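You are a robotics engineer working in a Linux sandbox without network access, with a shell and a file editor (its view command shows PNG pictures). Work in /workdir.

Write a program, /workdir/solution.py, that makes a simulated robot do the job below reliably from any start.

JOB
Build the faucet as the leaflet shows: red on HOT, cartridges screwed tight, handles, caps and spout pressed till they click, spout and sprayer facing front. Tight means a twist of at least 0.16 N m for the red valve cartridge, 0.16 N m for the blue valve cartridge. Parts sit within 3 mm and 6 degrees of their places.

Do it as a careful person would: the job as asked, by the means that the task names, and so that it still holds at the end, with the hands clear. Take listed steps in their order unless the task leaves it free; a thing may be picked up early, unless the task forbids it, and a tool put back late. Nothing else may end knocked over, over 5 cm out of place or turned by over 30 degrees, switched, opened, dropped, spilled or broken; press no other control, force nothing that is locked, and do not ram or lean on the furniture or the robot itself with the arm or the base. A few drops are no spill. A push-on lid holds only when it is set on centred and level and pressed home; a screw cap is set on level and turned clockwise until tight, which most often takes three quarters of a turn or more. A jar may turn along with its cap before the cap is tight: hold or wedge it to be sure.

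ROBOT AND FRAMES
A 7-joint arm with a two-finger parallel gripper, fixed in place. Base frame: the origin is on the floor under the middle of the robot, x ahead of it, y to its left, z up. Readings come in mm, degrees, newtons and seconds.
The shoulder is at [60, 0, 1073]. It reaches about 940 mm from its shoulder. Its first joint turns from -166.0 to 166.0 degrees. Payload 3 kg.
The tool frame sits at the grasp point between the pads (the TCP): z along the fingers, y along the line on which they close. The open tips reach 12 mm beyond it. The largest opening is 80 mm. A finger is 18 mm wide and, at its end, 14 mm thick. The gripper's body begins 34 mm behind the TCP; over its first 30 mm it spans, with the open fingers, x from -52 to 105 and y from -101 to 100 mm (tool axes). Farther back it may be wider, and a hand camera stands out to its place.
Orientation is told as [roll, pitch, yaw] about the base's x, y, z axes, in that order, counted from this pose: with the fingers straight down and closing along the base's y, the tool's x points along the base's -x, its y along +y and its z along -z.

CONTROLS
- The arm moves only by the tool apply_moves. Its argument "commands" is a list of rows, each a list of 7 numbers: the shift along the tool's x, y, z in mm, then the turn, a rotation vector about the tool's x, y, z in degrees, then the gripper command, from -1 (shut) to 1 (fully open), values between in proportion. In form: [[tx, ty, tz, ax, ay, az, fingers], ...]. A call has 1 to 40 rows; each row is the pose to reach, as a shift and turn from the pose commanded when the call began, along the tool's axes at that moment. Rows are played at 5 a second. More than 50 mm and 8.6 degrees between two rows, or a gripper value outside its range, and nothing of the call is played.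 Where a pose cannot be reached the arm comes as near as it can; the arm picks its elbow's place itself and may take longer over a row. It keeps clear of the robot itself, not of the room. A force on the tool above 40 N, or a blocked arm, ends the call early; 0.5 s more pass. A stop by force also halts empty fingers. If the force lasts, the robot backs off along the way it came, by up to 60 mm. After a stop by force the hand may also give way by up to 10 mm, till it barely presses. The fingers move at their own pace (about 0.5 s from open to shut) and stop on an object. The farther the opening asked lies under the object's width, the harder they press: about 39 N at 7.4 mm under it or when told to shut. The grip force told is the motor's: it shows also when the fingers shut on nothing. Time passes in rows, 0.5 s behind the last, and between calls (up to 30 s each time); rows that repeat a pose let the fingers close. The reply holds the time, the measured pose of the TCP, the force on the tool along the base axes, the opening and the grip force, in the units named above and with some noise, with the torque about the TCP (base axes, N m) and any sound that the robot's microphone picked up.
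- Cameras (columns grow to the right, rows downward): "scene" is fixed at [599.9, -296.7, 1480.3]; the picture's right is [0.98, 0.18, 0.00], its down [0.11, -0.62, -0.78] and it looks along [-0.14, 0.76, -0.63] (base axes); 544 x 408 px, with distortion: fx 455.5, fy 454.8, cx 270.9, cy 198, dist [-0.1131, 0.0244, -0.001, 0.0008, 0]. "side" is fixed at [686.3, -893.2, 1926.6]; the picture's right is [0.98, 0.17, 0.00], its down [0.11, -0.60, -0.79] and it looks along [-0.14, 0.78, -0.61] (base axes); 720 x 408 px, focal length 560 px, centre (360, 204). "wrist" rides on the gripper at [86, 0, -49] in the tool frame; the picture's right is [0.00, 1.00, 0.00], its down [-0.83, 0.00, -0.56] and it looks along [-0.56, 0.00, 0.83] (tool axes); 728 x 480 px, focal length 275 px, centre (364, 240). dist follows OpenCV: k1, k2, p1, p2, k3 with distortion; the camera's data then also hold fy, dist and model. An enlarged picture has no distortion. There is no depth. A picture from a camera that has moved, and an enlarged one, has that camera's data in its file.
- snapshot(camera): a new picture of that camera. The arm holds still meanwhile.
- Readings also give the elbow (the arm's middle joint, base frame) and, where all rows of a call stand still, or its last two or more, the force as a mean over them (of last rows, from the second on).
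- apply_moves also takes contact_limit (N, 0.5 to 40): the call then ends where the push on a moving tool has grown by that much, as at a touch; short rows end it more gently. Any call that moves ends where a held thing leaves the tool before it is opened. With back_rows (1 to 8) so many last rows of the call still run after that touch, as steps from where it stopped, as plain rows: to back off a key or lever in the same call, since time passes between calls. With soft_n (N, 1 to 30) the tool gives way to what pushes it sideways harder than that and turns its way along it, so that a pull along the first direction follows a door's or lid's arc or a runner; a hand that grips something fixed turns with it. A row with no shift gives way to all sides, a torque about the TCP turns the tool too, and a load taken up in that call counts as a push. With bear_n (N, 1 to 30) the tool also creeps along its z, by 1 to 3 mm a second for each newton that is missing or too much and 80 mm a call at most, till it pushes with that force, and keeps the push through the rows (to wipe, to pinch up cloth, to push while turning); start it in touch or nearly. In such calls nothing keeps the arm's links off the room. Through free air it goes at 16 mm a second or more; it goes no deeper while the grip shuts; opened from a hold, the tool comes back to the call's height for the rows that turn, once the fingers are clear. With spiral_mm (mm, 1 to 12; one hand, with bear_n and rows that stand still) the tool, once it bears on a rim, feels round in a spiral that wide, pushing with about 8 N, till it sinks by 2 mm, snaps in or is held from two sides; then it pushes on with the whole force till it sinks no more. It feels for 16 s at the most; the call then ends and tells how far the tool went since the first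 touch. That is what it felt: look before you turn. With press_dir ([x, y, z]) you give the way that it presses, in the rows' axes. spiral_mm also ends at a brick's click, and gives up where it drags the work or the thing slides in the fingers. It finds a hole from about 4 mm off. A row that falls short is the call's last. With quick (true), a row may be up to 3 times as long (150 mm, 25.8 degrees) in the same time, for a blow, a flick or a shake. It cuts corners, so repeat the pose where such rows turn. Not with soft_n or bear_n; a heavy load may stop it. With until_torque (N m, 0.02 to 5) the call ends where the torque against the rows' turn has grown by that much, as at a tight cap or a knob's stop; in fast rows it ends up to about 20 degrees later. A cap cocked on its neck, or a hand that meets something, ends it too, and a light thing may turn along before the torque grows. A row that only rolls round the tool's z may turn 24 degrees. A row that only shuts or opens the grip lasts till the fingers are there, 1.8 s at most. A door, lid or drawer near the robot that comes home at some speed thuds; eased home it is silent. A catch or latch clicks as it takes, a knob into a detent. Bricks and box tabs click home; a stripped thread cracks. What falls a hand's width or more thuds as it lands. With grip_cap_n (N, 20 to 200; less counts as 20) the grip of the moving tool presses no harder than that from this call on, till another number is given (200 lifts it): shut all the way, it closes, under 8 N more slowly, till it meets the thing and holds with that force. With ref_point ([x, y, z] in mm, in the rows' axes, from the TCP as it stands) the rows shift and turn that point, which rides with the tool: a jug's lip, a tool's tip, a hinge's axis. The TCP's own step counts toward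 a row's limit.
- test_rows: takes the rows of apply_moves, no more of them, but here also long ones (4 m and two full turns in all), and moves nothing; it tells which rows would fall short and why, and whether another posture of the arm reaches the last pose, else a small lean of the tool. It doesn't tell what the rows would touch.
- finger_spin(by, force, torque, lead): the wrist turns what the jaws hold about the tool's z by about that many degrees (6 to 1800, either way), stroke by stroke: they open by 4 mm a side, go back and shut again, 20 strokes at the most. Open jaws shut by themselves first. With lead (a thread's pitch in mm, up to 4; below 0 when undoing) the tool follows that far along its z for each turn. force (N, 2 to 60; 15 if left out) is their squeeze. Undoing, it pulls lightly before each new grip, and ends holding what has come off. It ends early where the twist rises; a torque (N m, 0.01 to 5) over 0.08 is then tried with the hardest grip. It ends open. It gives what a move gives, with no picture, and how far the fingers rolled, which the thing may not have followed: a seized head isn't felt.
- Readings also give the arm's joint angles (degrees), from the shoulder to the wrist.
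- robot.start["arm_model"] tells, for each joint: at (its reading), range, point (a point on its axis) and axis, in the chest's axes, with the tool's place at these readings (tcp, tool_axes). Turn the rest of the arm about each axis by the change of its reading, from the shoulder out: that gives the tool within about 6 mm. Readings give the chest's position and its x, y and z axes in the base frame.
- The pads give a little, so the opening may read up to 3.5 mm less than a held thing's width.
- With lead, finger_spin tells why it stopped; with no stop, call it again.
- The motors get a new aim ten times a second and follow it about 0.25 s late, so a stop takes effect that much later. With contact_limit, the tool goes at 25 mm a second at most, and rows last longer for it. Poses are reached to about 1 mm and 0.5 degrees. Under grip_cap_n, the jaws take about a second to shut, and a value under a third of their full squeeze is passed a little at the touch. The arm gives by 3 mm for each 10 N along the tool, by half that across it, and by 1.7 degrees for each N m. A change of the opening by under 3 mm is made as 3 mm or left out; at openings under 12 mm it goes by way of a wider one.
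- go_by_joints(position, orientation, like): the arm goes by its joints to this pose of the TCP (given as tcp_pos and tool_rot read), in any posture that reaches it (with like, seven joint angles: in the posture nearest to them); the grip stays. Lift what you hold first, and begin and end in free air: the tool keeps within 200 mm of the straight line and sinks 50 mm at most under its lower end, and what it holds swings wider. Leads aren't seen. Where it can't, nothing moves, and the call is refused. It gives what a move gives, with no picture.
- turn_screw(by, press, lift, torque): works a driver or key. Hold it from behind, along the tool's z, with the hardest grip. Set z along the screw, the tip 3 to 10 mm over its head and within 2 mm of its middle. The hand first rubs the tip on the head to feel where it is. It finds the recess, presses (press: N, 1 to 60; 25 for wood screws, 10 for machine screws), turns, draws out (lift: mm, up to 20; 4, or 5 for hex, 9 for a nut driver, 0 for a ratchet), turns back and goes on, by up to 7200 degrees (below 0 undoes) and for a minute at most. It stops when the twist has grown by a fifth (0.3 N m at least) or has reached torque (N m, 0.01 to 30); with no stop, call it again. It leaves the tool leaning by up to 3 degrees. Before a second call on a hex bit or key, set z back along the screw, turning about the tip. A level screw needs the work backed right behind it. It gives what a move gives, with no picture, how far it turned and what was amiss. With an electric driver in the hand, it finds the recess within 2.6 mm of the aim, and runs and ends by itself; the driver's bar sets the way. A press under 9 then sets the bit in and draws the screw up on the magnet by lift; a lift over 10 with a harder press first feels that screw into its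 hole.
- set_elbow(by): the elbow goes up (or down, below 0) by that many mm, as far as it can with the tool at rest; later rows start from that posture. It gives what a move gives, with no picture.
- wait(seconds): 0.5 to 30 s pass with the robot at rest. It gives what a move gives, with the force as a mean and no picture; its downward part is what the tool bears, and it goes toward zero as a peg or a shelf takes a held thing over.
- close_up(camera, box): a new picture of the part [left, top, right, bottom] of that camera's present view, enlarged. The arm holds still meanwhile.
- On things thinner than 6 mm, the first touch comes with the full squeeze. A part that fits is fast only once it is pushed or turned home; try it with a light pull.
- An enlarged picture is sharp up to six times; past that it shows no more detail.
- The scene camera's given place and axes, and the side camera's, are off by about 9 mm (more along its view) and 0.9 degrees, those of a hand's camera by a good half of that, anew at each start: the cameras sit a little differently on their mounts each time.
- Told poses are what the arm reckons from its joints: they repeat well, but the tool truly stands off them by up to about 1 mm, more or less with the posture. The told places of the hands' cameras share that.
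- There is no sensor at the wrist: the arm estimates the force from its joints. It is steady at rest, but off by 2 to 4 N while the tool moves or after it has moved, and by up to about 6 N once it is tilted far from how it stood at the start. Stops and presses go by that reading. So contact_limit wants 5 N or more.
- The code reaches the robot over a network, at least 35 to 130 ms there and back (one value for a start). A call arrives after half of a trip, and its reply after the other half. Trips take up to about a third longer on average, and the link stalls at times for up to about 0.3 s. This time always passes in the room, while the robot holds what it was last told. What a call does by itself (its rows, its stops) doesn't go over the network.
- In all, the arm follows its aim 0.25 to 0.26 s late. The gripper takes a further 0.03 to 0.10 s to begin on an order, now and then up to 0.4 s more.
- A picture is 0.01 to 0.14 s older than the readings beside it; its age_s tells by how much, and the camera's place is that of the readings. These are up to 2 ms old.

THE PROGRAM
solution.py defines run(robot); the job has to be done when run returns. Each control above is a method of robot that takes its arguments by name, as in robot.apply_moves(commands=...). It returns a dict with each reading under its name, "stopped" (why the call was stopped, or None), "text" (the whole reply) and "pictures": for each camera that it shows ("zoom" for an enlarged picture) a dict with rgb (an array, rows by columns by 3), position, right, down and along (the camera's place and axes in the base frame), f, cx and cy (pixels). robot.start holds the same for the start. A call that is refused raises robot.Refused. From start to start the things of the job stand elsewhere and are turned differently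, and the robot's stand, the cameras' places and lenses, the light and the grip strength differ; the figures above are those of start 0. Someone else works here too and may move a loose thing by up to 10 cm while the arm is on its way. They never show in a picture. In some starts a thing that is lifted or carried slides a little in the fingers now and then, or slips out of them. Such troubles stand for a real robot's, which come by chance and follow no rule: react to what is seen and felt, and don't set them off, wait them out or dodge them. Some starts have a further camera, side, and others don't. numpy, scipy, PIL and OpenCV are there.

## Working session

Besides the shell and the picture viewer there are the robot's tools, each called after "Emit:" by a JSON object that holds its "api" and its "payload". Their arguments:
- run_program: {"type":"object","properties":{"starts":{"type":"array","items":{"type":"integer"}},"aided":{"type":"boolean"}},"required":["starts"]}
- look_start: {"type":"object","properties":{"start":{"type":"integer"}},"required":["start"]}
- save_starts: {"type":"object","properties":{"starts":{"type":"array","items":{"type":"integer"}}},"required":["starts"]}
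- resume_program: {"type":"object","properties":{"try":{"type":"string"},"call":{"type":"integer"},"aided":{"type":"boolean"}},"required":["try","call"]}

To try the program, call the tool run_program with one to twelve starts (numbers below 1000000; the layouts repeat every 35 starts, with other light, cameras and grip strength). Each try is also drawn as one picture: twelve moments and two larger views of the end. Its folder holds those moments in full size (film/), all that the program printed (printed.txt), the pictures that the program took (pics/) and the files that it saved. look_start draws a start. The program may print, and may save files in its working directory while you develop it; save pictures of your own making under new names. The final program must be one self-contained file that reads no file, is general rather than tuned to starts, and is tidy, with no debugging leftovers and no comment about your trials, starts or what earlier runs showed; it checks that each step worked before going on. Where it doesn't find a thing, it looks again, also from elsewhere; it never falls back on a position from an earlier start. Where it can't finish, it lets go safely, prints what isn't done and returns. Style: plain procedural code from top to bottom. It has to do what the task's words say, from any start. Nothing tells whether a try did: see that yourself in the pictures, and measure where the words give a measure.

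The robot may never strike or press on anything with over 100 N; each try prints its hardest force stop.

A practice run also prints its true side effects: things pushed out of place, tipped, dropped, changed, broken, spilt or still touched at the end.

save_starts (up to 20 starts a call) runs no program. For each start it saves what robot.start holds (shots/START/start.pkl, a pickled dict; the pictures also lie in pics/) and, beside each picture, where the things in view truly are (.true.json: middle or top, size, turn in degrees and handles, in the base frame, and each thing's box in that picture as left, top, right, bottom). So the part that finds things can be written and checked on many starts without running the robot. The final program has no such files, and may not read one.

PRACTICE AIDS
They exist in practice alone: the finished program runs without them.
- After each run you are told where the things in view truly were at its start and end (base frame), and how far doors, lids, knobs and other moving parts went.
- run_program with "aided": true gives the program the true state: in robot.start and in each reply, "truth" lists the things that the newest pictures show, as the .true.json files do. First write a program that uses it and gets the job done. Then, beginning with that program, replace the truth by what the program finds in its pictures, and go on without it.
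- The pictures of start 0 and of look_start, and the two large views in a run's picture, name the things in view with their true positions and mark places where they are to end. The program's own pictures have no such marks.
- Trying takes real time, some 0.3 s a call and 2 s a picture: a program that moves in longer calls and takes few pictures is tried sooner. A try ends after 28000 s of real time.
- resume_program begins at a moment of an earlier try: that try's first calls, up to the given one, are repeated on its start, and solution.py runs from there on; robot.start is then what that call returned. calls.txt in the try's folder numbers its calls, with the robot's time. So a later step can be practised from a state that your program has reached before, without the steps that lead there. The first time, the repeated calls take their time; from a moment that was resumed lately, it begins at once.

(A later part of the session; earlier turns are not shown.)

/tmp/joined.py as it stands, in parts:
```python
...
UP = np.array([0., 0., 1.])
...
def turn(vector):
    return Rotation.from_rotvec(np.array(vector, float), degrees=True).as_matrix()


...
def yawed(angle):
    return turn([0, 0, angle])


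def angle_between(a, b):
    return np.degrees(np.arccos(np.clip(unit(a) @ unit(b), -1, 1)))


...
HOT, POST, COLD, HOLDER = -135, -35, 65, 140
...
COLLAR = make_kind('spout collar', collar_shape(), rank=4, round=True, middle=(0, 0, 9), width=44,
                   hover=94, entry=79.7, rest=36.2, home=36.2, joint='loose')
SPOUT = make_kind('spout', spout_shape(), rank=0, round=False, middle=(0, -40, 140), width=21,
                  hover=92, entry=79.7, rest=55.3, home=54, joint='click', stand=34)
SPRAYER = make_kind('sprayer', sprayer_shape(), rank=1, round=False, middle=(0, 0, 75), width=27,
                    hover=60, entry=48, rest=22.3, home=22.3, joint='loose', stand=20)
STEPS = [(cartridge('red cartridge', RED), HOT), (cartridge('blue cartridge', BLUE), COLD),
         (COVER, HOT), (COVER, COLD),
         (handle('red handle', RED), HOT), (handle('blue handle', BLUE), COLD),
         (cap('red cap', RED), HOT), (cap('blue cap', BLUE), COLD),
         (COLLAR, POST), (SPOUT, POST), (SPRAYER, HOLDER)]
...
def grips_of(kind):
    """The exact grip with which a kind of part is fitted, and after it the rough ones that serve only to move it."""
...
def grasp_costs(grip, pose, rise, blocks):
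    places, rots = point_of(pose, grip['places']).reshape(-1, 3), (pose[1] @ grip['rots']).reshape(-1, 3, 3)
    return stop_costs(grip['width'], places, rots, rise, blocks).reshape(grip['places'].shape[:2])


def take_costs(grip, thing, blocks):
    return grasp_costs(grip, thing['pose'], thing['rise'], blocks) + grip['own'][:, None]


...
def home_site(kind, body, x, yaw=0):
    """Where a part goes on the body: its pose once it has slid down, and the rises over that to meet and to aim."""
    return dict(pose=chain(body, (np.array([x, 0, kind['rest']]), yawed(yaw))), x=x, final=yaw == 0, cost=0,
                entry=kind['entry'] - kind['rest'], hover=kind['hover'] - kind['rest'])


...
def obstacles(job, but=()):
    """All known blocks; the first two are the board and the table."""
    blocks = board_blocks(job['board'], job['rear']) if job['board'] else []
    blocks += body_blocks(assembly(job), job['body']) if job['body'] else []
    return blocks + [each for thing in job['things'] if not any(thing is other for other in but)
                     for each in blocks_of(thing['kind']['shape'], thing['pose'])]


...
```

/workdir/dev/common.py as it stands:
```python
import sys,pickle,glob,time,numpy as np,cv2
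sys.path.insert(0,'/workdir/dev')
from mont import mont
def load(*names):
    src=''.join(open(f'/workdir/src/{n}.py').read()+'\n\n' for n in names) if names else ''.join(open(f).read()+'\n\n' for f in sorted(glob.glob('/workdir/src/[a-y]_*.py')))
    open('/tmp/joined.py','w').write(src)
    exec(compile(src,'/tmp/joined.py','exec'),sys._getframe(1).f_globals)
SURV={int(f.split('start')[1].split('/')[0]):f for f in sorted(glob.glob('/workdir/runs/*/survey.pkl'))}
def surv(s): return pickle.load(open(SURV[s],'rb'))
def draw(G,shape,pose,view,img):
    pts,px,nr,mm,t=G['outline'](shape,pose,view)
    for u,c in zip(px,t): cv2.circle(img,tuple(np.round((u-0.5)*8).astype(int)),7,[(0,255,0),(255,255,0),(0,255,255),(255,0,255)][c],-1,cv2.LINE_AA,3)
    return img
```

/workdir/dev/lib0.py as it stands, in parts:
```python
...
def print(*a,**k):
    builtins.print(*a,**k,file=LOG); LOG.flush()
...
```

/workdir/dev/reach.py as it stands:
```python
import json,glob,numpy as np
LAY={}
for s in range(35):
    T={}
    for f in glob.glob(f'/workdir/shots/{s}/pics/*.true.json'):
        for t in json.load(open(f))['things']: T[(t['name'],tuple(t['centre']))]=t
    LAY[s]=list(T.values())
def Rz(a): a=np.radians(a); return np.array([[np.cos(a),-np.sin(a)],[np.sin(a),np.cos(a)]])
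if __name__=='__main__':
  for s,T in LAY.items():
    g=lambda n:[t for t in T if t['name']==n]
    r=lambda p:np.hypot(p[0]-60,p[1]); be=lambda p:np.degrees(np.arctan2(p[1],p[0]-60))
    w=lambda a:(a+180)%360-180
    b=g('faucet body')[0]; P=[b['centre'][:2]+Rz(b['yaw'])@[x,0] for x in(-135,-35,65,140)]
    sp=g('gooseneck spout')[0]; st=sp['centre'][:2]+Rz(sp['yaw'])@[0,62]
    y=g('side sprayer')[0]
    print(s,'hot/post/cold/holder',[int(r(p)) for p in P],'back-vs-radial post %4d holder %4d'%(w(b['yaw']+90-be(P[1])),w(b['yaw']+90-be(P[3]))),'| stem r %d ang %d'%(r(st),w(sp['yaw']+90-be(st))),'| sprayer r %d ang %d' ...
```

View /tmp/m.png

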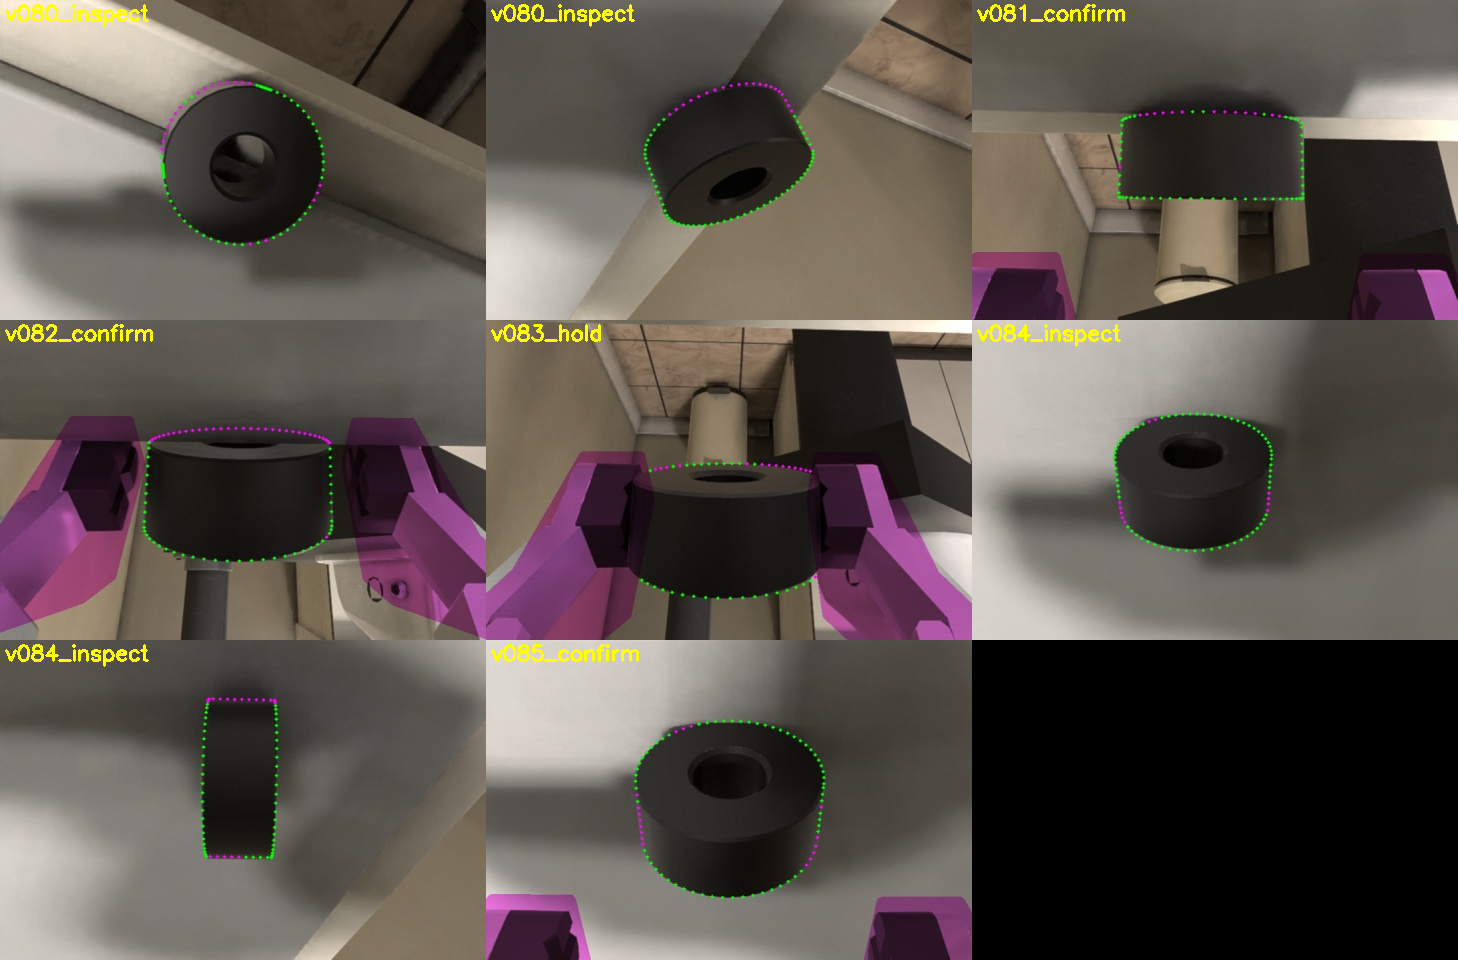

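```bash
cd /workdir && cat >> src/z_dev.py <<'E'
_plan_step = plan_step
def plan_step(job, thing, x, whim):
    _pickle.dump(dict(body=job['body'], board=job['board'], rear=job['rear'], built=len(job['built']), x=x, index=[t is thing for t in job['things']].index(True),
                      things=[dict(t, kind=t['kind']['name']) for t in job['things']]), open('state%03d.pkl' % _N[0], 'wb'))
    return _plan_step(job, thing, x, whim)
E
cat > dev/load.py <<'E'
import glob, pickle, sys, os
src=''.join(open(f).read()+'\n\n' for f in sorted(glob.glob('/workdir/src/[a-f]_*.py')))
def log(*a): print(*a)
exec(src)
KINDS={k['name']:k for k,_ in STEPS}
def state(run,n):
    s=pickle.load(open(glob.glob('/workdir/runs/%s/state%03d.pkl'%(run,n))[0],'rb'))
    job=dict(body=s['body'],board=s['board'],rear=s['rear'],built=STEPS[:s['built']],held=None,things=[dict(t,kind=KINDS[t['kind']]) for t in s['things']])
    return job,job['things'][s['index']],s['x']
def show(p):
    if 'grasp' not in p: return 'none'
    g=p['grasp']['pose']
    return 'cost %.0f w%d grip %s lean-in-part %.0f '%(p['cost'],p['grasp']['width'],g[0].round(1),angle_between(g[1][:,2],-UP))+(('swing %d'%p['angle']) if 'angle' in p else 'final' if p['site']['final'] else 'stage %s axis %s'%(p['site']['pose'][0].round(),p['site']['pose'][1][:,2].round(2)))
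E
grep -n '^body\|^  thing' runs/022_start15/log.txt | tail -9; cat > /tmp/t.py <<'E'
import sys; sys.path.insert(0,'/workdir/dev')
from load import *
job=dict(body=(np.array([597.,548,752]),yawed(-43)),board=(np.array([501.,460,752]),yawed(-45)),rear=192,built=STEPS[:8],held=None,things=[])
job['things']=[dict(kind=SPOUT,pose=(np.array([339.,791,752]),yawed(-45))),dict(kind=SPRAYER,pose=(np.array([812.,290,752]),yawed(-45)))]
for yaw in range(0,360,30):
    th=dict(kind=COLLAR,pose=(np.array([338.,497,773]),yawed(yaw)@turn([0,90,0])),rise=50,on_body=False)
    blocks=obstacles(job)
    g=grips_of(COLLAR)[0]
    t=take_costs(g,th,blocks).min(1); h=grasp_costs(g,home_site(COLLAR,job['body'],POST)['pose'],58,blocks).min(1)
    print(yaw,show(plan_step(dict(job,things=job['things']+[th]),th,POST,0)))
    if yaw==60:
        for i in range(len(t)): print('   ',round(angle_between(g['rots'][i,0][:,2],-UP)),g['places'][i,0].round(1),t[i].round(),h[i].round()) if np.isfinite(t[i]) or np.isfinite(h[i]) else 0
E
python3 /tmp/t.py 2>&1 | head -150
```

```text
243:  thing red handle [340. 624. 772.] tilt 1 0.62
274:body [596.8 546.8 751.8] [  0.   -0.  -43.3] board [503. 461. 752.] [  0.    0.  -45.5]
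275:  thing spout [307. 760. 889.] tilt 2 0.89
276:  thing sprayer [813. 289. 825.] tilt 1 0.64
277:  thing blue cap [525. 314. 758.] tilt 2 1.02
278:  thing red cap [356. 484. 758.] tilt 4 1.00
279:  thing spout collar [221. 493. 756.] tilt 108 0.73
280:  thing red handle [402. 627. 771.] tilt 3 0.61
281:  thing blue handle [600. 240. 772.] tilt 2 0.60
0 cost 193 w44 grip [-5.2  0.  18.1] lean-in-part 30 stage [558. 262. 752.] axis [0. 0. 1.]
30 cost 333 w44 grip [-3.  0.  9.] lean-in-part 90 stage [299. 509. 774.] axis [0.5  0.87 0.  ]
60 cost 332 w44 grip [-3.  0.  9.] lean-in-part 90 stage [299. 509. 774.] axis [0.5  0.87 0.  ]
    105 [-5.3  0.   7.6] 49.0 inf
    97 [-0.5  0.   8.9] 35.0 inf
    97 [-3.   0.   8.6] 22.0 inf
    97 [-5.5  0.   8.3] 28.0 inf
    90 [-0.5  0.   9. ] 20.0 inf
    90 [-3.  0.  9.] 7.0 inf
    90 [-5.5  0.   9. ] 13.0 inf
    83 [-0.5  0.   9.1] 22.0 inf
    83 [-3.   0.   9.4] 9.0 inf
    83 [-5.5  0.   9.7] 15.0 inf
    75 [-0.5  0.   9.1] 24.0 inf
    75 [-2.9  0.   9.8] 12.0 inf
    75 [-5.3  0.  10.4] 17.0 inf
    68 [-0.5  0.   9.2] 27.0 inf
    68 [-2.8  0.  10.1] 15.0 inf
    68 [-5.1  0.  11.1] 20.0 inf
    60 [-0.4  0.   9.2] 30.0 inf
    60 [-2.6  0.  10.5] 18.0 inf
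    60 [-4.8  0.  11.8] 24.0 inf
    53 [-0.4  0.   9.3] 34.0 inf
    53 [-2.4  0.  10.8] 23.0 inf
    53 [-4.4  0.  12.3] 28.0 inf
    53 [-6.3  0.  13.9] 33.0 inf
    45 [-0.4  0.   9.4] 40.0 inf
    45 [-2.1  0.  11.1] 30.0 inf
    45 [-3.9  0.  12.9] 35.0 inf
    45 [-5.7  0.  14.7] 41.0 inf
    23 [-3.1  0.  16.4] inf 50.0
    23 [-4.   0.  18.7] inf 45.0
    15 [-2.1  0.  16.7] inf 41.0
    15 [-2.7  0.  19.1] inf 32.0
    8 [-1.   0.  16.9] inf 36.0
    8 [-1.4  0.  19.4] inf 28.0
    0 [ 0.  0. 17.] inf 33.0
    0 [ 0.   0.  19.5] inf 24.0
    8 [ 1.   0.  16.9] inf 38.0
    8 [ 1.4  0.  19.4] inf 30.0
    15 [ 2.1  0.  16.7] inf 48.0
    15 [ 2.7  0.  19.1] inf 44.0
    60 [0.4 0.  9.2] 40.0 inf
    60 [ 2.6  0.  10.5] 29.0 inf
    60 [ 4.8  0.  11.8] 33.0 inf
    68 [0.5 0.  9.2] 31.0 inf
    68 [ 2.8  0.  10.1] 18.0 inf
    68 [ 5.1  0.  11.1] 24.0 inf
    75 [0.5 0.  9.1] 28.0 inf
    75 [2.9 0.  9.8] 15.0 inf
    75 [ 5.3  0.  10.4] 21.0 inf
    83 [0.5 0.  9.1] 25.0 inf
    83 [3.  0.  9.4] 12.0 inf
    83 [5.5 0.  9.7] 18.0 inf
    90 [0.5 0.  9. ] 23.0 inf
    90 [3. 0. 9.] 10.0 inf
    90 [5.5 0.  9. ] 16.0 inf
    97 [0.5 0.  8.9] 39.0 inf
    97 [3.  0.  8.6] 26.0 inf
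    97 [5.5 0.  8.3] 31.0 inf
    105 [5.3 0.  7.6] 51.0 inf
90 cost 333 w44 grip [-3.  0.  9.] lean-in-part 90 stage [299. 509. 774.] axis [0.5  0.87 0.  ]
120 cost 333 w44 grip [-3.  0.  9.] lean-in-part 90 stage [299. 509. 774.] axis [0.5  0.87 0.  ]
150 cost 189 w44 grip [-5.2  0.  18.1] lean-in-part 30 stage [558. 262. 752.] axis [0. 0. 1.]
180 cost 188 w44 grip [-5.2  0.  18.1] lean-in-part 30 stage [558. 262. 752.] axis [0. 0. 1.]
210 cost 333 w44 grip [-3.  0.  9.] lean-in-part 90 stage [308. 524. 774.] axis [-0.5  -0.87  0.  ]
240 cost 333 w44 grip [-3.  0.  9.] lean-in-part 90 stage [308. 524. 774.] axis [-0.5  -0.87  0.  ]
270 cost 333 w44 grip [-3.  0.  9.] lean-in-part 90 stage [308. 524. 774.] axis [-0.5  -0.87  0.  ]
300 cost 188 w44 grip [-5.2  0.  18.1] lean-in-part 30 stage [558. 262. 752.] axis [0. 0. 1.]
330 cost 189 w44 grip [-5.2  0.  18.1] lean-in-part 30 stage [558. 262. 752.] axis [0. 0. 1.]
```

```bash
cd /workdir && sed -n 208,232p runs/022_start20/log.txt | cut -c1-250; echo; sed -n 326,345p runs/022_start21/log.txt | cut -c1-250; echo; sed -n 507,585p runs/022_start20/log.txt | cut -c1-180; sed -n 205,222p runs/022_start22/log.txt | cut -c1-200
```

```text
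===== valve cover 65 459.3
      . apply 2  t 460.6 [632.6, 13.0, 861.8] F [0.5, -0.2, -0.9] w 80.0 j [ -2  25   4 116  -3  47  -2] [ 1 47 -3]  
      . apply 16  t 464.5 [680.0, -373.0, 892.7] F [0.4, 1.5, -0.8] w 80.0 j [-24  42  -8  83   7  55  -4] [ 0 55  0]  
      . apply 15  t 468.2 [672.0, -455.1, 950.5] F [0.1, 0.5, -0.8] w 80.0 j [-40  48   5  64  -4  68 -94] [  0  68 -95]  
   v034_inspect.jpg valve cover score 0.79 foot [ 707.3 -390.5  745.7] tilt 17.7 [0.3  0.   0.95]
   rival red handle 0.14
   rival blue handle 0.13
   rival spout collar 0.37
   PLAN valve cover cost 45 grip [-2.1  0.  24.1] w43 lean 5 final
      . apply 2  t 470.3 [672.1, -455.0, 950.7] F [0.0, 0.6, -0.7] w 55.1 j [-40  48   5  64  -4  68 -94] [  0  68 -95]  
      . apply 15  t 473.9 [710.0, -391.0, 814.6] F [0.0, 0.1, 1.3] w 55.1 j [-30  54  -2  75   6  47 -36] [ -4  47 -35]  
   v035_confirm.jpg valve cover score 0.80 foot [ 707.2 -390.8  745.3] tilt 17.5
      . apply 2  t 474.9 [709.2, -390.3, 799.3] F [-0.5, 0.8, 0.7] w 55.1 j [-30  56  -2  74   6  47 -36] [ -3  46 -35]  
      . apply 8 {'contact_limit': 9} t 477.1 [712.1, -391.4, 782.0] F [0.6, 0.5, -0.3] w 55.1 j [-30  58  -2  72   6  45 -35] [ -3  45 -34] stopped in row 8: the force on the tool changed by as much as was asked; the commanded pose now lies on the ro
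TROUBLE the hand was stopped: stopped in row 8: the force on the tool changed by as much as was asked; the commanded pose now lies on the row's line, as far along as the tool got
      . apply 2  t 478.1 [711.8, -390.1, 782.0] F [-0.1, 0.9, -0.1] w 67.0 j [-30  58  -2  72   6  46 -36] [ -4  45 -35]  
      . apply 6  t 479.8 [711.4, -390.1, 842.2] F [0.1, 0.5, -1.2] w 67.0 j [-30  52  -2  75   5  50 -35] [ -3  50 -34]  
      . apply 6  t 481.6 [711.0, -390.1, 901.8] F [-0.7, -0.3, -1.1] w 67.0 j [-30  46  -2  75   5  55 -35] [ -3  55 -34]  
      . apply 6  t 483.4 [689.5, -376.8, 961.4] F [-0.4, -0.4, -0.7] w 67.0 j [-30  37  -2  82   5  57 -35] [ -3  57 -34]  
      . apply 6  t 485.3 [668.4, -364.3, 1021.7] F [0.0, 0.5, -1.1] w 67.0 j [-29  29  -3  86   4  61 -34] [ -3  61 -34]  
      . apply 2  t 486.5 [668.5, -364.3, 1021.7] F [0.0, 0.2, -1.3] w 80.0 j [-29  29  -3  86   4  61 -34] [ -3  61 -34]  
      . apply 14  t 489.9 [404.2, -289.4, 1089.3] F [-1.2, -0.3, 0.5] w 80.0 j [-31 -18  -8 135  -3  63   2] [ 0 63  0]  
      . apply 11  t 492.7 [505.5, -61.6, 1090.8] F [-0.8, 0.8, 0.0] w 80.0 j [-14 -18   6 135   2  63  -2] [ 0 63  0]  
      . apply 10  t 495.4 [471.7, 183.2, 1089.6] F [-0.3, 0.2, -0.9] w 80.0 j [  1 -19  22 134   7  63  -6] [ 0 63  0]  
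      . apply 9  t 497.9 [593.4, 71.5, 1060.0] F [0.8, 0.7, 0.8] w 80.0 j [ -8  -1  15 121   0  60   0] [ 0 60  0]  

===== blue handle 65 597.0
      . apply 2  t 598.3 [696.2, -315.0, 888.0] F [-0.1, -0.5, 0.1] w 79.8 j [-18  42 -10  85   9  56  -6] [-1 56 -1]  
      . apply 16  t 602.2 [350.1, -474.1, 852.6] F [-1.1, -0.7, 0.8] w 79.8 j [-34  23 -23 126  16  34 -11] [ 0 33  0]  
      . apply 18  t 606.5 [333.2, -486.4, 848.2] F [-0.6, -1.2, 2.2] w 79.8 j [ -63   23    0  124   25   37 -115] [ -25   37 -115]  
   v055_inspect.jpg blue handle score 0.68 foot [ 351.3 -475.3  752.5] tilt 0.0 [-0.  0.  1.]
   rival valve cover 0.4
   rival red handle 0.39
   rival spout collar 0.49
   PLAN blue handle cost 9 grip [ 0.  0. 24.] w44 lean 0 final
      . apply 2  t 610.7 [333.1, -486.5, 848.4] F [-0.9, -1.1, 2.2] w 55.9 j [ -63   23    0  124   25   37 -115] [ -25   37 -115]  
      . apply 17  t 614.7 [351.1, -475.6, 821.1] F [0.0, -0.6, 1.2] w 55.9 j [-36  28 -22 125  19  31 -14] [ 0 30  0]  
   v056_confirm.jpg blue handle score 0.81 foot [ 350.7 -474.8  752.9] tilt 0.3
      . apply 2  t 615.9 [351.3, -475.2, 806.9] F [-0.3, -0.7, 2.4] w 55.9 j [-36  29 -21 124  21  30 -14] [ 0 28  0]  
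      . apply 8 {'contact_limit': 9} t 618.3 [350.9, -475.1, 782.1] F [-1.6, 0.2, 1.9] w 55.9 j [-38  33 -19 124  22  26 -15] [ 0 25  1] stopped in row 8: the force on the tool changed by as much as was asked; the commanded pose now lies on the row's
TROUBLE the hand was stopped: stopped in row 8: the force on the tool changed by as much as was asked; the commanded pose now lies on the row's line, as far along as the tool got
      . apply 2  t 619.5 [350.9, -475.1, 782.1] F [-0.5, -0.6, 1.0] w 68.1 j [-38  33 -19 124  22  26 -15] [ 0 25  1]  
      . apply 6  t 621.3 [351.7, -474.7, 842.3] F [-0.3, -1.4, -0.4] w 68.1 j [-34  25 -23 126  18  32 -12] [ 0 31  1]  
      . apply 6  t 623.1 [351.3, -475.0, 902.0] F [-1.2, -0.3, 1.0] w 68.1 j [-32  17 -27 126  12  39  -8] [ 0 39  1]  
      . apply 6  t 624.9 [351.4, -475.3, 962.1] F [-0.3, -0.5, 0.0] w 68.1 j [-30  11 -29 124   7  47  -4] [ 0 46  0]  
      . apply 6  t 626.7 [350.9, -475.3, 1022.0] F [-1.4, -1.0, 0.6] w 68.1 j [-29   5 -30 121   3  55  -2] [ 0 55  0]  

===== spout -35 785.2
      . apply 2  t 786.5 [622.8, -94.5, 852.3] F [-0.2, 0.6, -1.2] w 80.0 j [-23  26  12 116   3  46  41] [-10  47  36]  
      . apply 20  t 791.1 [517.4, 181.3, 1092.1] F [-0.5, 0.4, -0.5] w 80.0 j [ -5 -11  26 127   5  64  -4] [ 0 64  0]  
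      . apply 17  t 795.2 [646.6, 87.6, 1063.2] F [-0.5, 1.7, -0.2] w 80.0 j [ -10   11   15  106   13   68 -112] [ -16   69 -114]  
   v090_inspect.jpg spout score 0.73 foot [644.4 213.3 752.4] tilt 2.5 [-0.04  0.    1.  ]
   PLAN spout cost 6 grip [  0.  -35.8 205.6] w21 lean 3 final
      . apply 2  t 798.5 [646.5, 87.5, 1063.2] F [-0.1, 1.8, -0.1] w 33.1 j [ -10   11   15  106   13   68 -112] [ -16   69 -114]  
      . apply 21  t 803.3 [597.8, 214.1, 1000.9] F [-1.4, -0.6, -1.6] w 33.1 j [  7   9  15 119  -5  50  26] [ 2 50 24]  
   v091_confirm.jpg spout score 0.80 foot [643.4 212.2 752.2] tilt 2.5
      . apply 2  t 804.4 [598.0, 213.5, 986.0] F [-0.5, -0.1, -1.0] w 33.1 j [  7  10  15 120  -5  48  26] [ 1 48 23]  
      . apply 8 {'contact_limit': 9} t 806.6 [599.5, 213.4, 956.5] F [0.2, 0.3, 0.7] w 33.1 j [  3  13  19 121  -7  44  27] [ 1 44 23]  
   v092_confirm.jpg spout score 0.88 foot [644.  212.7 752.6] tilt 2.7
      . apply 2  t 807.9 [599.4, 213.5, 956.4] F [0.2, 0.2, 0.8] w 20.9 j [  3  13  19 121  -7  44  27] [ 1 44 23]  
      . apply 7  t 809.8 [599.5, 214.1, 1006.8] F [-1.6, 0.4, -3.4] w 20.9 j [  3   9  19 119  -5  51  26] [ 1 51 23]  
   hold moved [2.9 0.7]
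   v093_hold.jpg spout score 0.76 foot [643.7 211.5 801.9] tilt 2.6
   placing cost 0.0 lean 1
      . apply 17  t 814.1 [580.5, -84.9, 1064.0] F [-0.9, -0.7, -2.1] w 20.9 j [-11  -3   2 124   1  59  -5] [-1 59 -5]  
   site moved [0. 0. 0.] 0
   body stays 0.36 [0.7 0. ]
   scene 0.74
   hold moved [4.3 1.2]
   v095_hold.jpg spout score 0.88 foot [618.6 -84.6 857.2] tilt 1.0
   aim 12.5 1.1 0.0
      . apply 2  t 815.7 [581.5, -83.8, 1050.9] F [-0.7, -1.4, -1.6] w 20.9 j [-11  -2   2 124   0  58  -4] [ 0 58 -4]  
   site moved [0. 0. 0.] 0
   body stays 0.36 [0.8 0.1]
   scene 0.73
   hold moved [0.4 0.1]
   v097_hold.jpg spout score 0.88 foot [617.1 -85.  843.5] tilt 0.2
   aim 1.2 0.4 0.0
      . apply 2  t 817.4 [581.1, -84.9, 1060.7] F [0.2, -0.1, -2.8] w 20.9 j [-11  -3   2 123   0  60  -4] [ 0 60 -4]  
      . apply 3  t 818.6 [581.1, -85.1, 1054.4] F [0.2, 1.1, -1.4] w 20.9 j [-11  -2   2 124   0  59  -4] [ 0 59 -4]  
      . apply 5  t 820.1 [581.4, -85.8, 1041.6] F [0.3, 1.2, -2.0] w 20.9 j [-11  -1   2 125   0  57  -4] [ 0 57 -4]  
   miss [ 0.3 -0.1]
      . apply 19 {'contact_limit': 6} t 822.3 [581.6, -85.8, 1037.9] F [0.3, 0.8, -2.3] w 20.9 j [-11  -1   2 125   0  56  -4] [ 0 56 -4] stopped in row 8: the force on the tool ch
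   sunk to 23.0 of 24.4
      . apply 3  t 823.5 [580.9, -85.3, 1051.4] F [1.3, 0.2, -3.7] w 20.9 j [-11  -2   2 124   0  58  -4] [ 0 58 -4]  
   site moved [0. 0. 0.] 0
   body stays 0.39 [0.7 0.1]
   scene 0.75
   hold moved [0.5 0.1]
   v099_hold.jpg spout score 0.83 foot [616.8 -86.5 843.6] tilt 0.3
   aim 0.9 0.3 0.0
      . apply 2  t 825.1 [581.4, -84.6, 1060.6] F [1.5, -0.2, -3.6] w 20.9 j [-11  -2   2 123   0  60  -3] [ 1 60 -3]  
      . apply 2  t 826.1 [581.5, -84.8, 1054.6] F [0.9, -0.5, -2.7] w 20.9 j [-11  -2   2 124   0  59  -3] [ 1 59 -3]  
      . apply 1  t 826.8 [581.8, -83.8, 1053.8] F [0.5, -0.5, -2.7] w 20.9 j [-11  -2   2 124   0  59  -3] [ 1 59 -3]  
      . apply 4  t 828.2 [581.7, -83.8, 1042.6] F [0.3, 0.1, -2.0] w 20.9 j [-11  -1   2 124  -1  57  -3] [ 1 57 -3]  
   miss [0.1 0.1]
      . apply 20 {'contact_limit': 6} t 830.4 [580.9, -84.2, 1038.1] F [0.3, 0.1, -2.3] w 20.9 j [-11  -1   2 125  -1  56  -3] [ 1 57 -3] stopped in row 8: the force on the tool ch
   sunk to 22.8 of 24.4
      . apply 3  t 831.6 [581.7, -84.1, 1051.7] F [1.0, 0.3, -3.3] w 20.9 j [-11  -2   2 124   0  58  -3] [ 1 59 -3]  
   site moved [0. 0. 0.] 0
   body stays 0.38 [0.6 0.1]
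   scene 0.74
   hold moved [0.4 0.1]
   v101_hold.jpg spout score 0.81 foot [616.8 -86.6 843.8] tilt 0.2
   aim 1.2 0.2 0.0
      . apply 2  t 833.3 [580.8, -84.7, 1061.1] F [1.6, 0.3, -3.3] w 20.9 j [-11  -3   2 123   0  60  -3] [ 1 60 -3]  
      . apply 3  t 834.4 [581.1, -84.9, 1054.5] F [0.5, 0.0, -2.3] w 20.9 j [-11  -2   2 124   0  59  -3] [ 1 59 -3]  
      . apply 1  t 835.2 [581.7, -83.8, 1053.8] F [0.3, 0.2, -2.2] w 20.9 j [-11  -2   2 124   0  59  -3] [ 1 59 -3]  
      . apply 1  t 836.0 [581.7, -84.3, 1051.4] F [0.5, 0.5, -2.1] w 20.9 j [-11  -2   2 124  -1  58  -3] [ 1 59 -3]  
      . apply 3  t 837.1 [582.0, -84.0, 1043.4] F [-0.5, 0.8, -1.4] w 20.9 j [-11  -1   2 124  -1  57  -3] [ 1 57 -3]  
   miss [0.8 0.3]
      . apply 21 {'contact_limit': 6} t 839.5 [581.3, -84.7, 1038.1] F [0.1, 0.7, -1.4] w 20.9 j [-11  -1   2 125  -1  57  -3] [ 1 57 -3] stopped in row 9: the force on the tool ch
   sunk to 22.8 of 24.4
      . apply 3 {'bear_n': 6, 'spiral_mm': 2.5} t 856.6 [581.5, -85.1, 1012.7] F [-0.6, 0.4, -2.5] w 20.9 j [-11   1   1 127   0  53  -6] [ 0 53 -6] stopped in row 3: it sank and b
      . apply 2  t 857.6 [581.7, -85.1, 1012.8] F [-0.7, 0.4, -2.4] w 20.9 j [-11   1   1 127   0  53  -6] [ 0 53 -6]  
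   miss [0.4 2.9]
      . apply 2 {'contact_limit': 6} t 858.6 [581.9, -85.2, 1012.6] F [-1.3, 0.2, 1.5] w 20.9 j [-11   1   1 127   0  53  -6] [ 0 53 -6]  
   sunk to -2.7 of 24.4
      . apply 10 {'bear_n': 16} t 861.1 [582.4, -85.1, 1012.3] F [-4.4, 0.5, 14.1] w 20.9 j [-11   1   1 126   0  53  -6] [ 0 53 -6]  
      . apply 2  t 862.1 [581.7, -84.9, 1012.5] F [-1.2, -0.6, 5.9] w 20.9 j [-11   1   1 127   0  53  -6] [ 0 53 -6]  
      . apply 10 {'bear_n': 24} t 864.7 [581.7, -85.2, 1011.4] F [-7.2, 0.3, 21.6] w 20.9 j [-11   1   1 127   0  52  -6] [ 0 52 -6]  ['heard: snap']
      . apply 2  t 865.6 [581.7, -85.2, 1011.4] F [-3.8, -0.2, 9.9] w 20.9 j [-11   1   1 127   0  52  -6] [ 0 52 -6]  
      . apply 2  t 867.6 [581.7, -85.2, 1011.5] F [-0.1, -0.7, -0.3] w 32.8 j [-11   1   1 127   0  52  -6] [ 0 52 -6]  
      . apply 5  t 869.2 [581.9, -85.2, 1050.7] F [0.4, 0.9, -1.4] w 32.8 j [-11  -2   1 124   0  58  -6] [ 0 59 -6]  
   v102_seated.jpg spout score 0.84 foot [616.6 -86.9 805.5] tilt 0.2 [ 0.  -0.  -0.8] [-0.2 -0.   1.4]
===== sprayer 140 869.2
      . apply 2  t 448.7 [745.0, -379.1, 857.0] F [2.2, 0.0, -2.5] w 43.5 j [-22  57  -4  64 -24  58 -86] [ 28  59 -84]  
      . apply 1  t 449.5 [745.3, -380.0, 855.8] F [1.6, -0.1, -1.8] w 43.5 j [-22  57  -4  64 -24  58 -86] [ 28  59 -84]  
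      . apply 1  t 450.3 [745.2, -379.0, 854.8] F [1.3, -0.1, -1.4] w 43.5 j [-22  57  -4  64 -24  58 -86] [ 28  58 -84]  
      . apply 1  t 451.1 [745.3, -379.9, 852.6] F [2.1, -0.5, -0.5] w 43.5 j [-22  58  -4  64 -24  58 -86] [ 28  58 -84]  
      . apply 1  t 451.9 [745.7, -379.5, 851.2] F [1.6, -1.0, 0.4] w 43.5 j [-22  58  -4  64 -24  57 -86] [ 28  58 -84]  
      . apply 1  t 452.7 [745.7, -379.5, 850.3] F [1.0, -1.1, 1.1] w 43.5 j [-22  58  -4  64 -24  57 -85] [ 28  58 -84]  
      . apply 1  t 453.5 [745.6, -378.9, 848.8] F [0.8, -1.1, 0.6] w 43.5 j [-22  58  -4  64 -24  57 -85] [ 28  58 -84]  
      . apply 1  t 454.3 [745.4, -379.4, 846.0] F [0.4, -1.4, 0.3] w 43.5 j [-22  58  -4  64 -24  57 -85] [ 28  58 -84]  
      . apply 1  t 455.1 [745.4, -379.1, 845.0] F [-0.7, -1.4, 0.9] w 43.5 j [-22  58  -4  64 -24  57 -85] [ 28  58 -84]  
   miss [0.1 0.4]
      . apply 22 {'contact_limit': 6} t 460.1 [745.6, -379.9, 811.2] F [-0.1, -2.6, 6.1] w 43.5 j [-22  62  -4  62 -24  55 -84] [ 29  56 -83]  
   sunk to 0.2 of 31.3
      . apply 2  t 461.7 [745.6, -379.8, 811.3] F [1.9, -1.8, -0.4] w 55.6 j [-22  62  -4  62 -24  55 -84] [ 29  56 -83]  
      . apply 5  t 463.3 [750.0, -361.7, 848.2] F [0.0, -1.3, 0.4] w 55.6 j [-21  57  -4  65 -24  57 -84] [ 28  58 -82]  
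   v038_seated.jpg valve cover score 0.19 foot [ 745.6 -382.9  788.8] tilt 1.3 [-1.1 -2.2  0.8] [ 1.  -0.9  0.3]
      . apply 21  t 468.2 [720.8, -368.0, 888.0] F [0.2, -0.2, -1.9] w 55.6 j [-22  42  -8  88   9  35  -5] [ 0 34  0]  
      . apply 21  t 473.1 [744.5, -340.0, 912.3] F [0.9, -0.5, 0.1] w 55.6 j [ -35   51   13   66  -11   64 -113] [   0   64 -118]  
   v039_seated.jpg valve cover score 0.42 foot [ 745.4 -380.3  787.4] tilt 0.9 [ 0.5 -0.2 -0.7] [ 0.3 -0.8  0. ]
```

```bash
cd /workdir && grep -n "blue handle" runs/022_start21/log.txt | head; grep -n "valve cover" runs/022_start20/log.txt | sed -n 8,20p; cat dev/mc.py; cat dev/tplan.py | head -60
```

```text
30:  thing blue handle [ 351. -475.  772.] tilt 3 0.62
199:   rival blue handle 0.08
243:   rival blue handle 0.07
289:   rival blue handle 0.34
326:===== blue handle 65 597.0
330:   v055_inspect.jpg blue handle score 0.68 foot [ 351.3 -475.3  752.5] tilt 0.0 [-0.  0.  1.]
334:   PLAN blue handle cost 9 grip [ 0.  0. 24.] w44 lean 0 final
337:   v056_confirm.jpg blue handle score 0.81 foot [ 350.7 -474.8  752.9] tilt 0.3
356:  thing blue handle [ 351. -475.  773.] tilt 0 0.62
362:   v057_inspect.jpg blue handle score 0.68 foot [ 351.2 -475.2  752.3] tilt 0.0 [-0.  0.  1.]
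187:   v028_hold.jpg valve cover score 0.86 foot [675.3 107.2 802. ] tilt 0.3
192:   v030_hold.jpg valve cover score 0.73 foot [625.4  12.2 864.6] tilt 0.2
197:   v032_hold.jpg valve cover score 0.56 foot [624.9  12.9 850.3] tilt 0.6
207:   v033_seated.jpg valve cover score 0.61 foot [625.   12.7 788.2] tilt 0.2 [ 0.  -0.4 -0.2] [-0.1 -0.2  0. ]
208:===== valve cover 65 459.3
212:   v034_inspect.jpg valve cover score 0.79 foot [ 707.3 -390.5  745.7] tilt 17.7 [0.3  0.   0.95]
216:   PLAN valve cover cost 45 grip [-2.1  0.  24.1] w43 lean 5 final
219:   v035_confirm.jpg valve cover score 0.80 foot [ 707.2 -390.8  745.3] tilt 17.5
243:  thing valve cover [ 744. -447.  754.] tilt 14 0.60
246:   v036_inspect.jpg valve cover score 0.83 foot [ 742.6 -443.5  739.9] tilt 0.0 [0. 0. 1.]
250:   PLAN valve cover cost 55 grip [-2.  -0.5 26.7] w43 lean 15 final
253:   v037_confirm.jpg valve cover score 0.90 foot [ 742.9 -443.6  739.3] tilt 0.4
256:   v038_confirm.jpg valve cover score 0.94 foot [ 743.1 -443.4  739.6] tilt 0.4
import sys; sys.path.insert(0,'/workdir/dev')
from tplan import *
def why(job,th):
    B=obstacles(job,[th]); best=(-99,)
    names=['board','table','leaflet','wall','st0','st1','spoutstand','spraystand','slab','deck']+['body']*(len(body_blocks(assembly(job),job['body']))-2)+[o['kind']['name'] for o in job['things'] if o is not th for _ in blocks_of(o['kind']['shape'],o['pose'])]
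    for gi,g in enumerate(grips_of(th['kind'])):
        P=point_of(th['pose'],g['places']).reshape(-1,3); R=(th['pose'][1]@g['rots']).reshape(-1,3,3)
        ok=(R[:,2,2]<-.2)&np.isfinite(strain(P,R,PALM[:1],[])); P,R=P[ok],R[ok]
        if not len(P): continue
        balls=hand_balls(g['width']+2*GAP); pts=P[:,None]+balls[:,:3]@R.transpose(0,2,1); room=gaps(pts,B)-balls[:,3]; i=room.min(1).argmax()
        if room[i].min()>best[0]:
            lim=sorted((round(float((gaps(pts[i],[b])-balls[:,3]).min()),1),n,int((gaps(pts[i],[b])-balls[:,3]).argmin())) for b,n in zip(B,names))[:2]
            best=(room[i].min(),'grip',gi,'lean',round(angle_between(R[i][:,2],-UP)),lim)
    return best[1:]
seed=int(sys.argv[1]); rng=np.random.default_rng(seed); T=time.time(); n=bad=0
while time.time()-T<float(sys.argv[2]):
    s=int(rng.integers(35)); job=mkjob(s); job['rear']=REAR; i=int(rng.choice(eval(sys.argv[3])))
    for th in job['things'][:i]: job['built'].append((th['kind'],th['x']))
    job['things']=job['things'][i:]; th=job['things'][0]; k=th['kind']
    st=stances_of(k,False); st=st[:12] if k['round'] and rng.random()<.85 else st[-1:] if k['round'] else st
    rot,h=st[rng.integers(len(st))]; rot=yawed(rng.uniform(0,360))@rot
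    a,b=middle_of(th),point_of(job['body'],(th['x'],0,0)); p=a+(b-a)*rng.uniform(0,1.1)+rng.normal(0,55,3); l=point_of(inverse(job['board']),p)
    if l[1]<-185 or l[1]>240: continue
    B=obstacles(job,[th]); ok=False
    for lev in (-12,0,22.4,36.3):
        pose=(np.r_[(p-rot@k['middle'])[:2],752+lev+h+.3],rot)
        if gaps(point_of(pose,skin(k['shape'],0,16,4)[:,:3]),B[:2]+B[4:]).min()>0 and gaps(np.r_[p[:2],752+lev-1][None],B[:2]+B[4:])[0]<0: ok=True; break
    if not ok: continue
    th['pose']=pose; job['rear']=max(REAR, point_of(chain(inverse(job['board']), pose), k['skin'])[:, 1].max() + 8)
    B=obstacles(job,[th]); c=[take_costs(g,th,B).min() for g in grips_of(k)]; n+=1
    if not np.isfinite(min(c)):
        bad+=1; print(s,k['name'],'board',l[:2].round(),'body',point_of(inverse(job['body']),p)[:2].round(),'lev',lev,'r%d'%radius_of(p),'axis',(job['body'][1].T@rot[:,2]).round(1),*why(job,th),flush=True)
print(bad,'of',n)
import sys; sys.path.insert(0,'/workdir/dev')
from common import *
from reach import LAY
load()
MID={'cartridge':(0,0,26.5),'handle':(0,0,19.5),'cap':(0,0,7),'cover':(0,0,18),'collar':(0,0,9),'spout':(0,-57.2,110),'sprayer':(0,-8.4,56.5)}
def world(s):
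    T=list(LAY[s]); g=lambda n:[t for t in T if t['name']==n][0]
    body=(np.array([*g('faucet body')['centre'][:2],752.]),yawed(g('faucet body')['yaw']))
    sp=g('gooseneck spout'); a=np.array(sp['centre'])-yawed(sp['yaw'])@turn([3,0,0])@MID['spout']; y=g('side sprayer'); b=np.array(y['centre'])-yawed(y['yaw'])@MID['sprayer']
    Rb=yawed(np.degrees(np.arctan2((b-a)[1],(b-a)[0]))+np.degrees(np.arctan2(20,690))); board=(np.array([*(b-Rb@[340,100,0])[:2],752.]),Rb)
    if any(t['name']=='gray kit board' for t in T): board=(np.array([*g('gray kit board')['centre'][:2],752.]),yawed(g('gray kit board')['yaw']))
    things=[]
    for k,x in STEPS:
        n=k['name']; c=[t for t in T if all(w in t['name'] for w in n.split()) and (n!='spout' or 'goose' in t['name'])]
        if not c: print('missing',n); continue
        t=c[0]; T=[u for u in T if u is not t]; c=np.array(t['centre'])
        if k is SPOUT: R=yawed(t['yaw'])@turn([3,0,0])
        elif k is SPRAYER: R=yawed(t['yaw'])
        elif 'cartr' in n and t['tilt']>60:
            st=min((point_of(board,(x0,80,0)) for x0 in(-240,240)),key=lambda p:np.linalg.norm(p-c)); d=st-c
            R=yawed(np.degrees(np.arctan2(d[1],d[0])))@turn([0,t['tilt'],0])
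        elif t['tilt']>60: R=yawed(t['yaw'])@turn([0,t['tilt'],0])
        else:
            l=point_of(inverse(board),c); out=np.array([0,np.sign(l[1]),0]) if abs(l[1])-165>abs(l[0])-420 else np.array([np.sign(l[0]),0,0])
            R=board[1]@turn(t['tilt']*np.cross(UP,out))
        things.append(dict(kind=k,pose=(c-R@MID[n.split()[-1]],R),rise=50,x=x))
    return body,board,things

def mkjob(s):
    body,board,things=world(s)
    return dict(body=body,board=board,things=things,built=[],held=None,stands={t['kind']['name']:t['pose'][0]*[1,1,0]+752*UP for t in things[-2:]})
def clearance(job,th,plan):
    tool=chain(th['pose'],plan['grasp']); balls=hand_balls(th['kind']['width']+2*GAP); B=obstacles(job,[th])[2:]
    links=postures(tool[0][None],tool[1][None])[0][0]
    return min((gaps(point_of(tool,balls[:,:3]),B)-balls[:,3]).min(),(gaps(links,B)-FOREARM[:,2]).min())
if __name__=='__main__':
  for s in (list(map(int,sys.argv[1:])) or range(35)):
    job=mkjob(s); line='%d'%s; t0=time.time()
    while job['things']:
        th=job['things'][0]; k=th['kind']
        plan=plan_step(job,th,th['x'],0)
        if not np.isfinite(plan['cost']): line+=' | !!%s'%k['name']
        elif 'angle' in plan: line+=' | %s swing %d c%d direct %.0f'%(k['name'],plan['angle'],plan['cost'],plan_direct(job,th,th['x'],obstacles(job,[th]))['cost'])
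        elif plan['cost']>100 or not plan['site']['final']:
            tool=chain(th['pose'],plan['grasp'])
            line+=' | %s c%d l%d/%d room%d%s'%(k['name'],plan['cost'],angle_between(tool[1][:,2],-UP),angle_between(chain(plan['site']['pose'],plan['grasp'])[1][:,2],-UP),clearance(job,th,plan),'' if plan['site']['final'] else ' STAGE')
        job['things'].pop(0); job['built'].append((k,th['x']))
    print(line,'t%d'%(time.time()-t0),flush=True)
```

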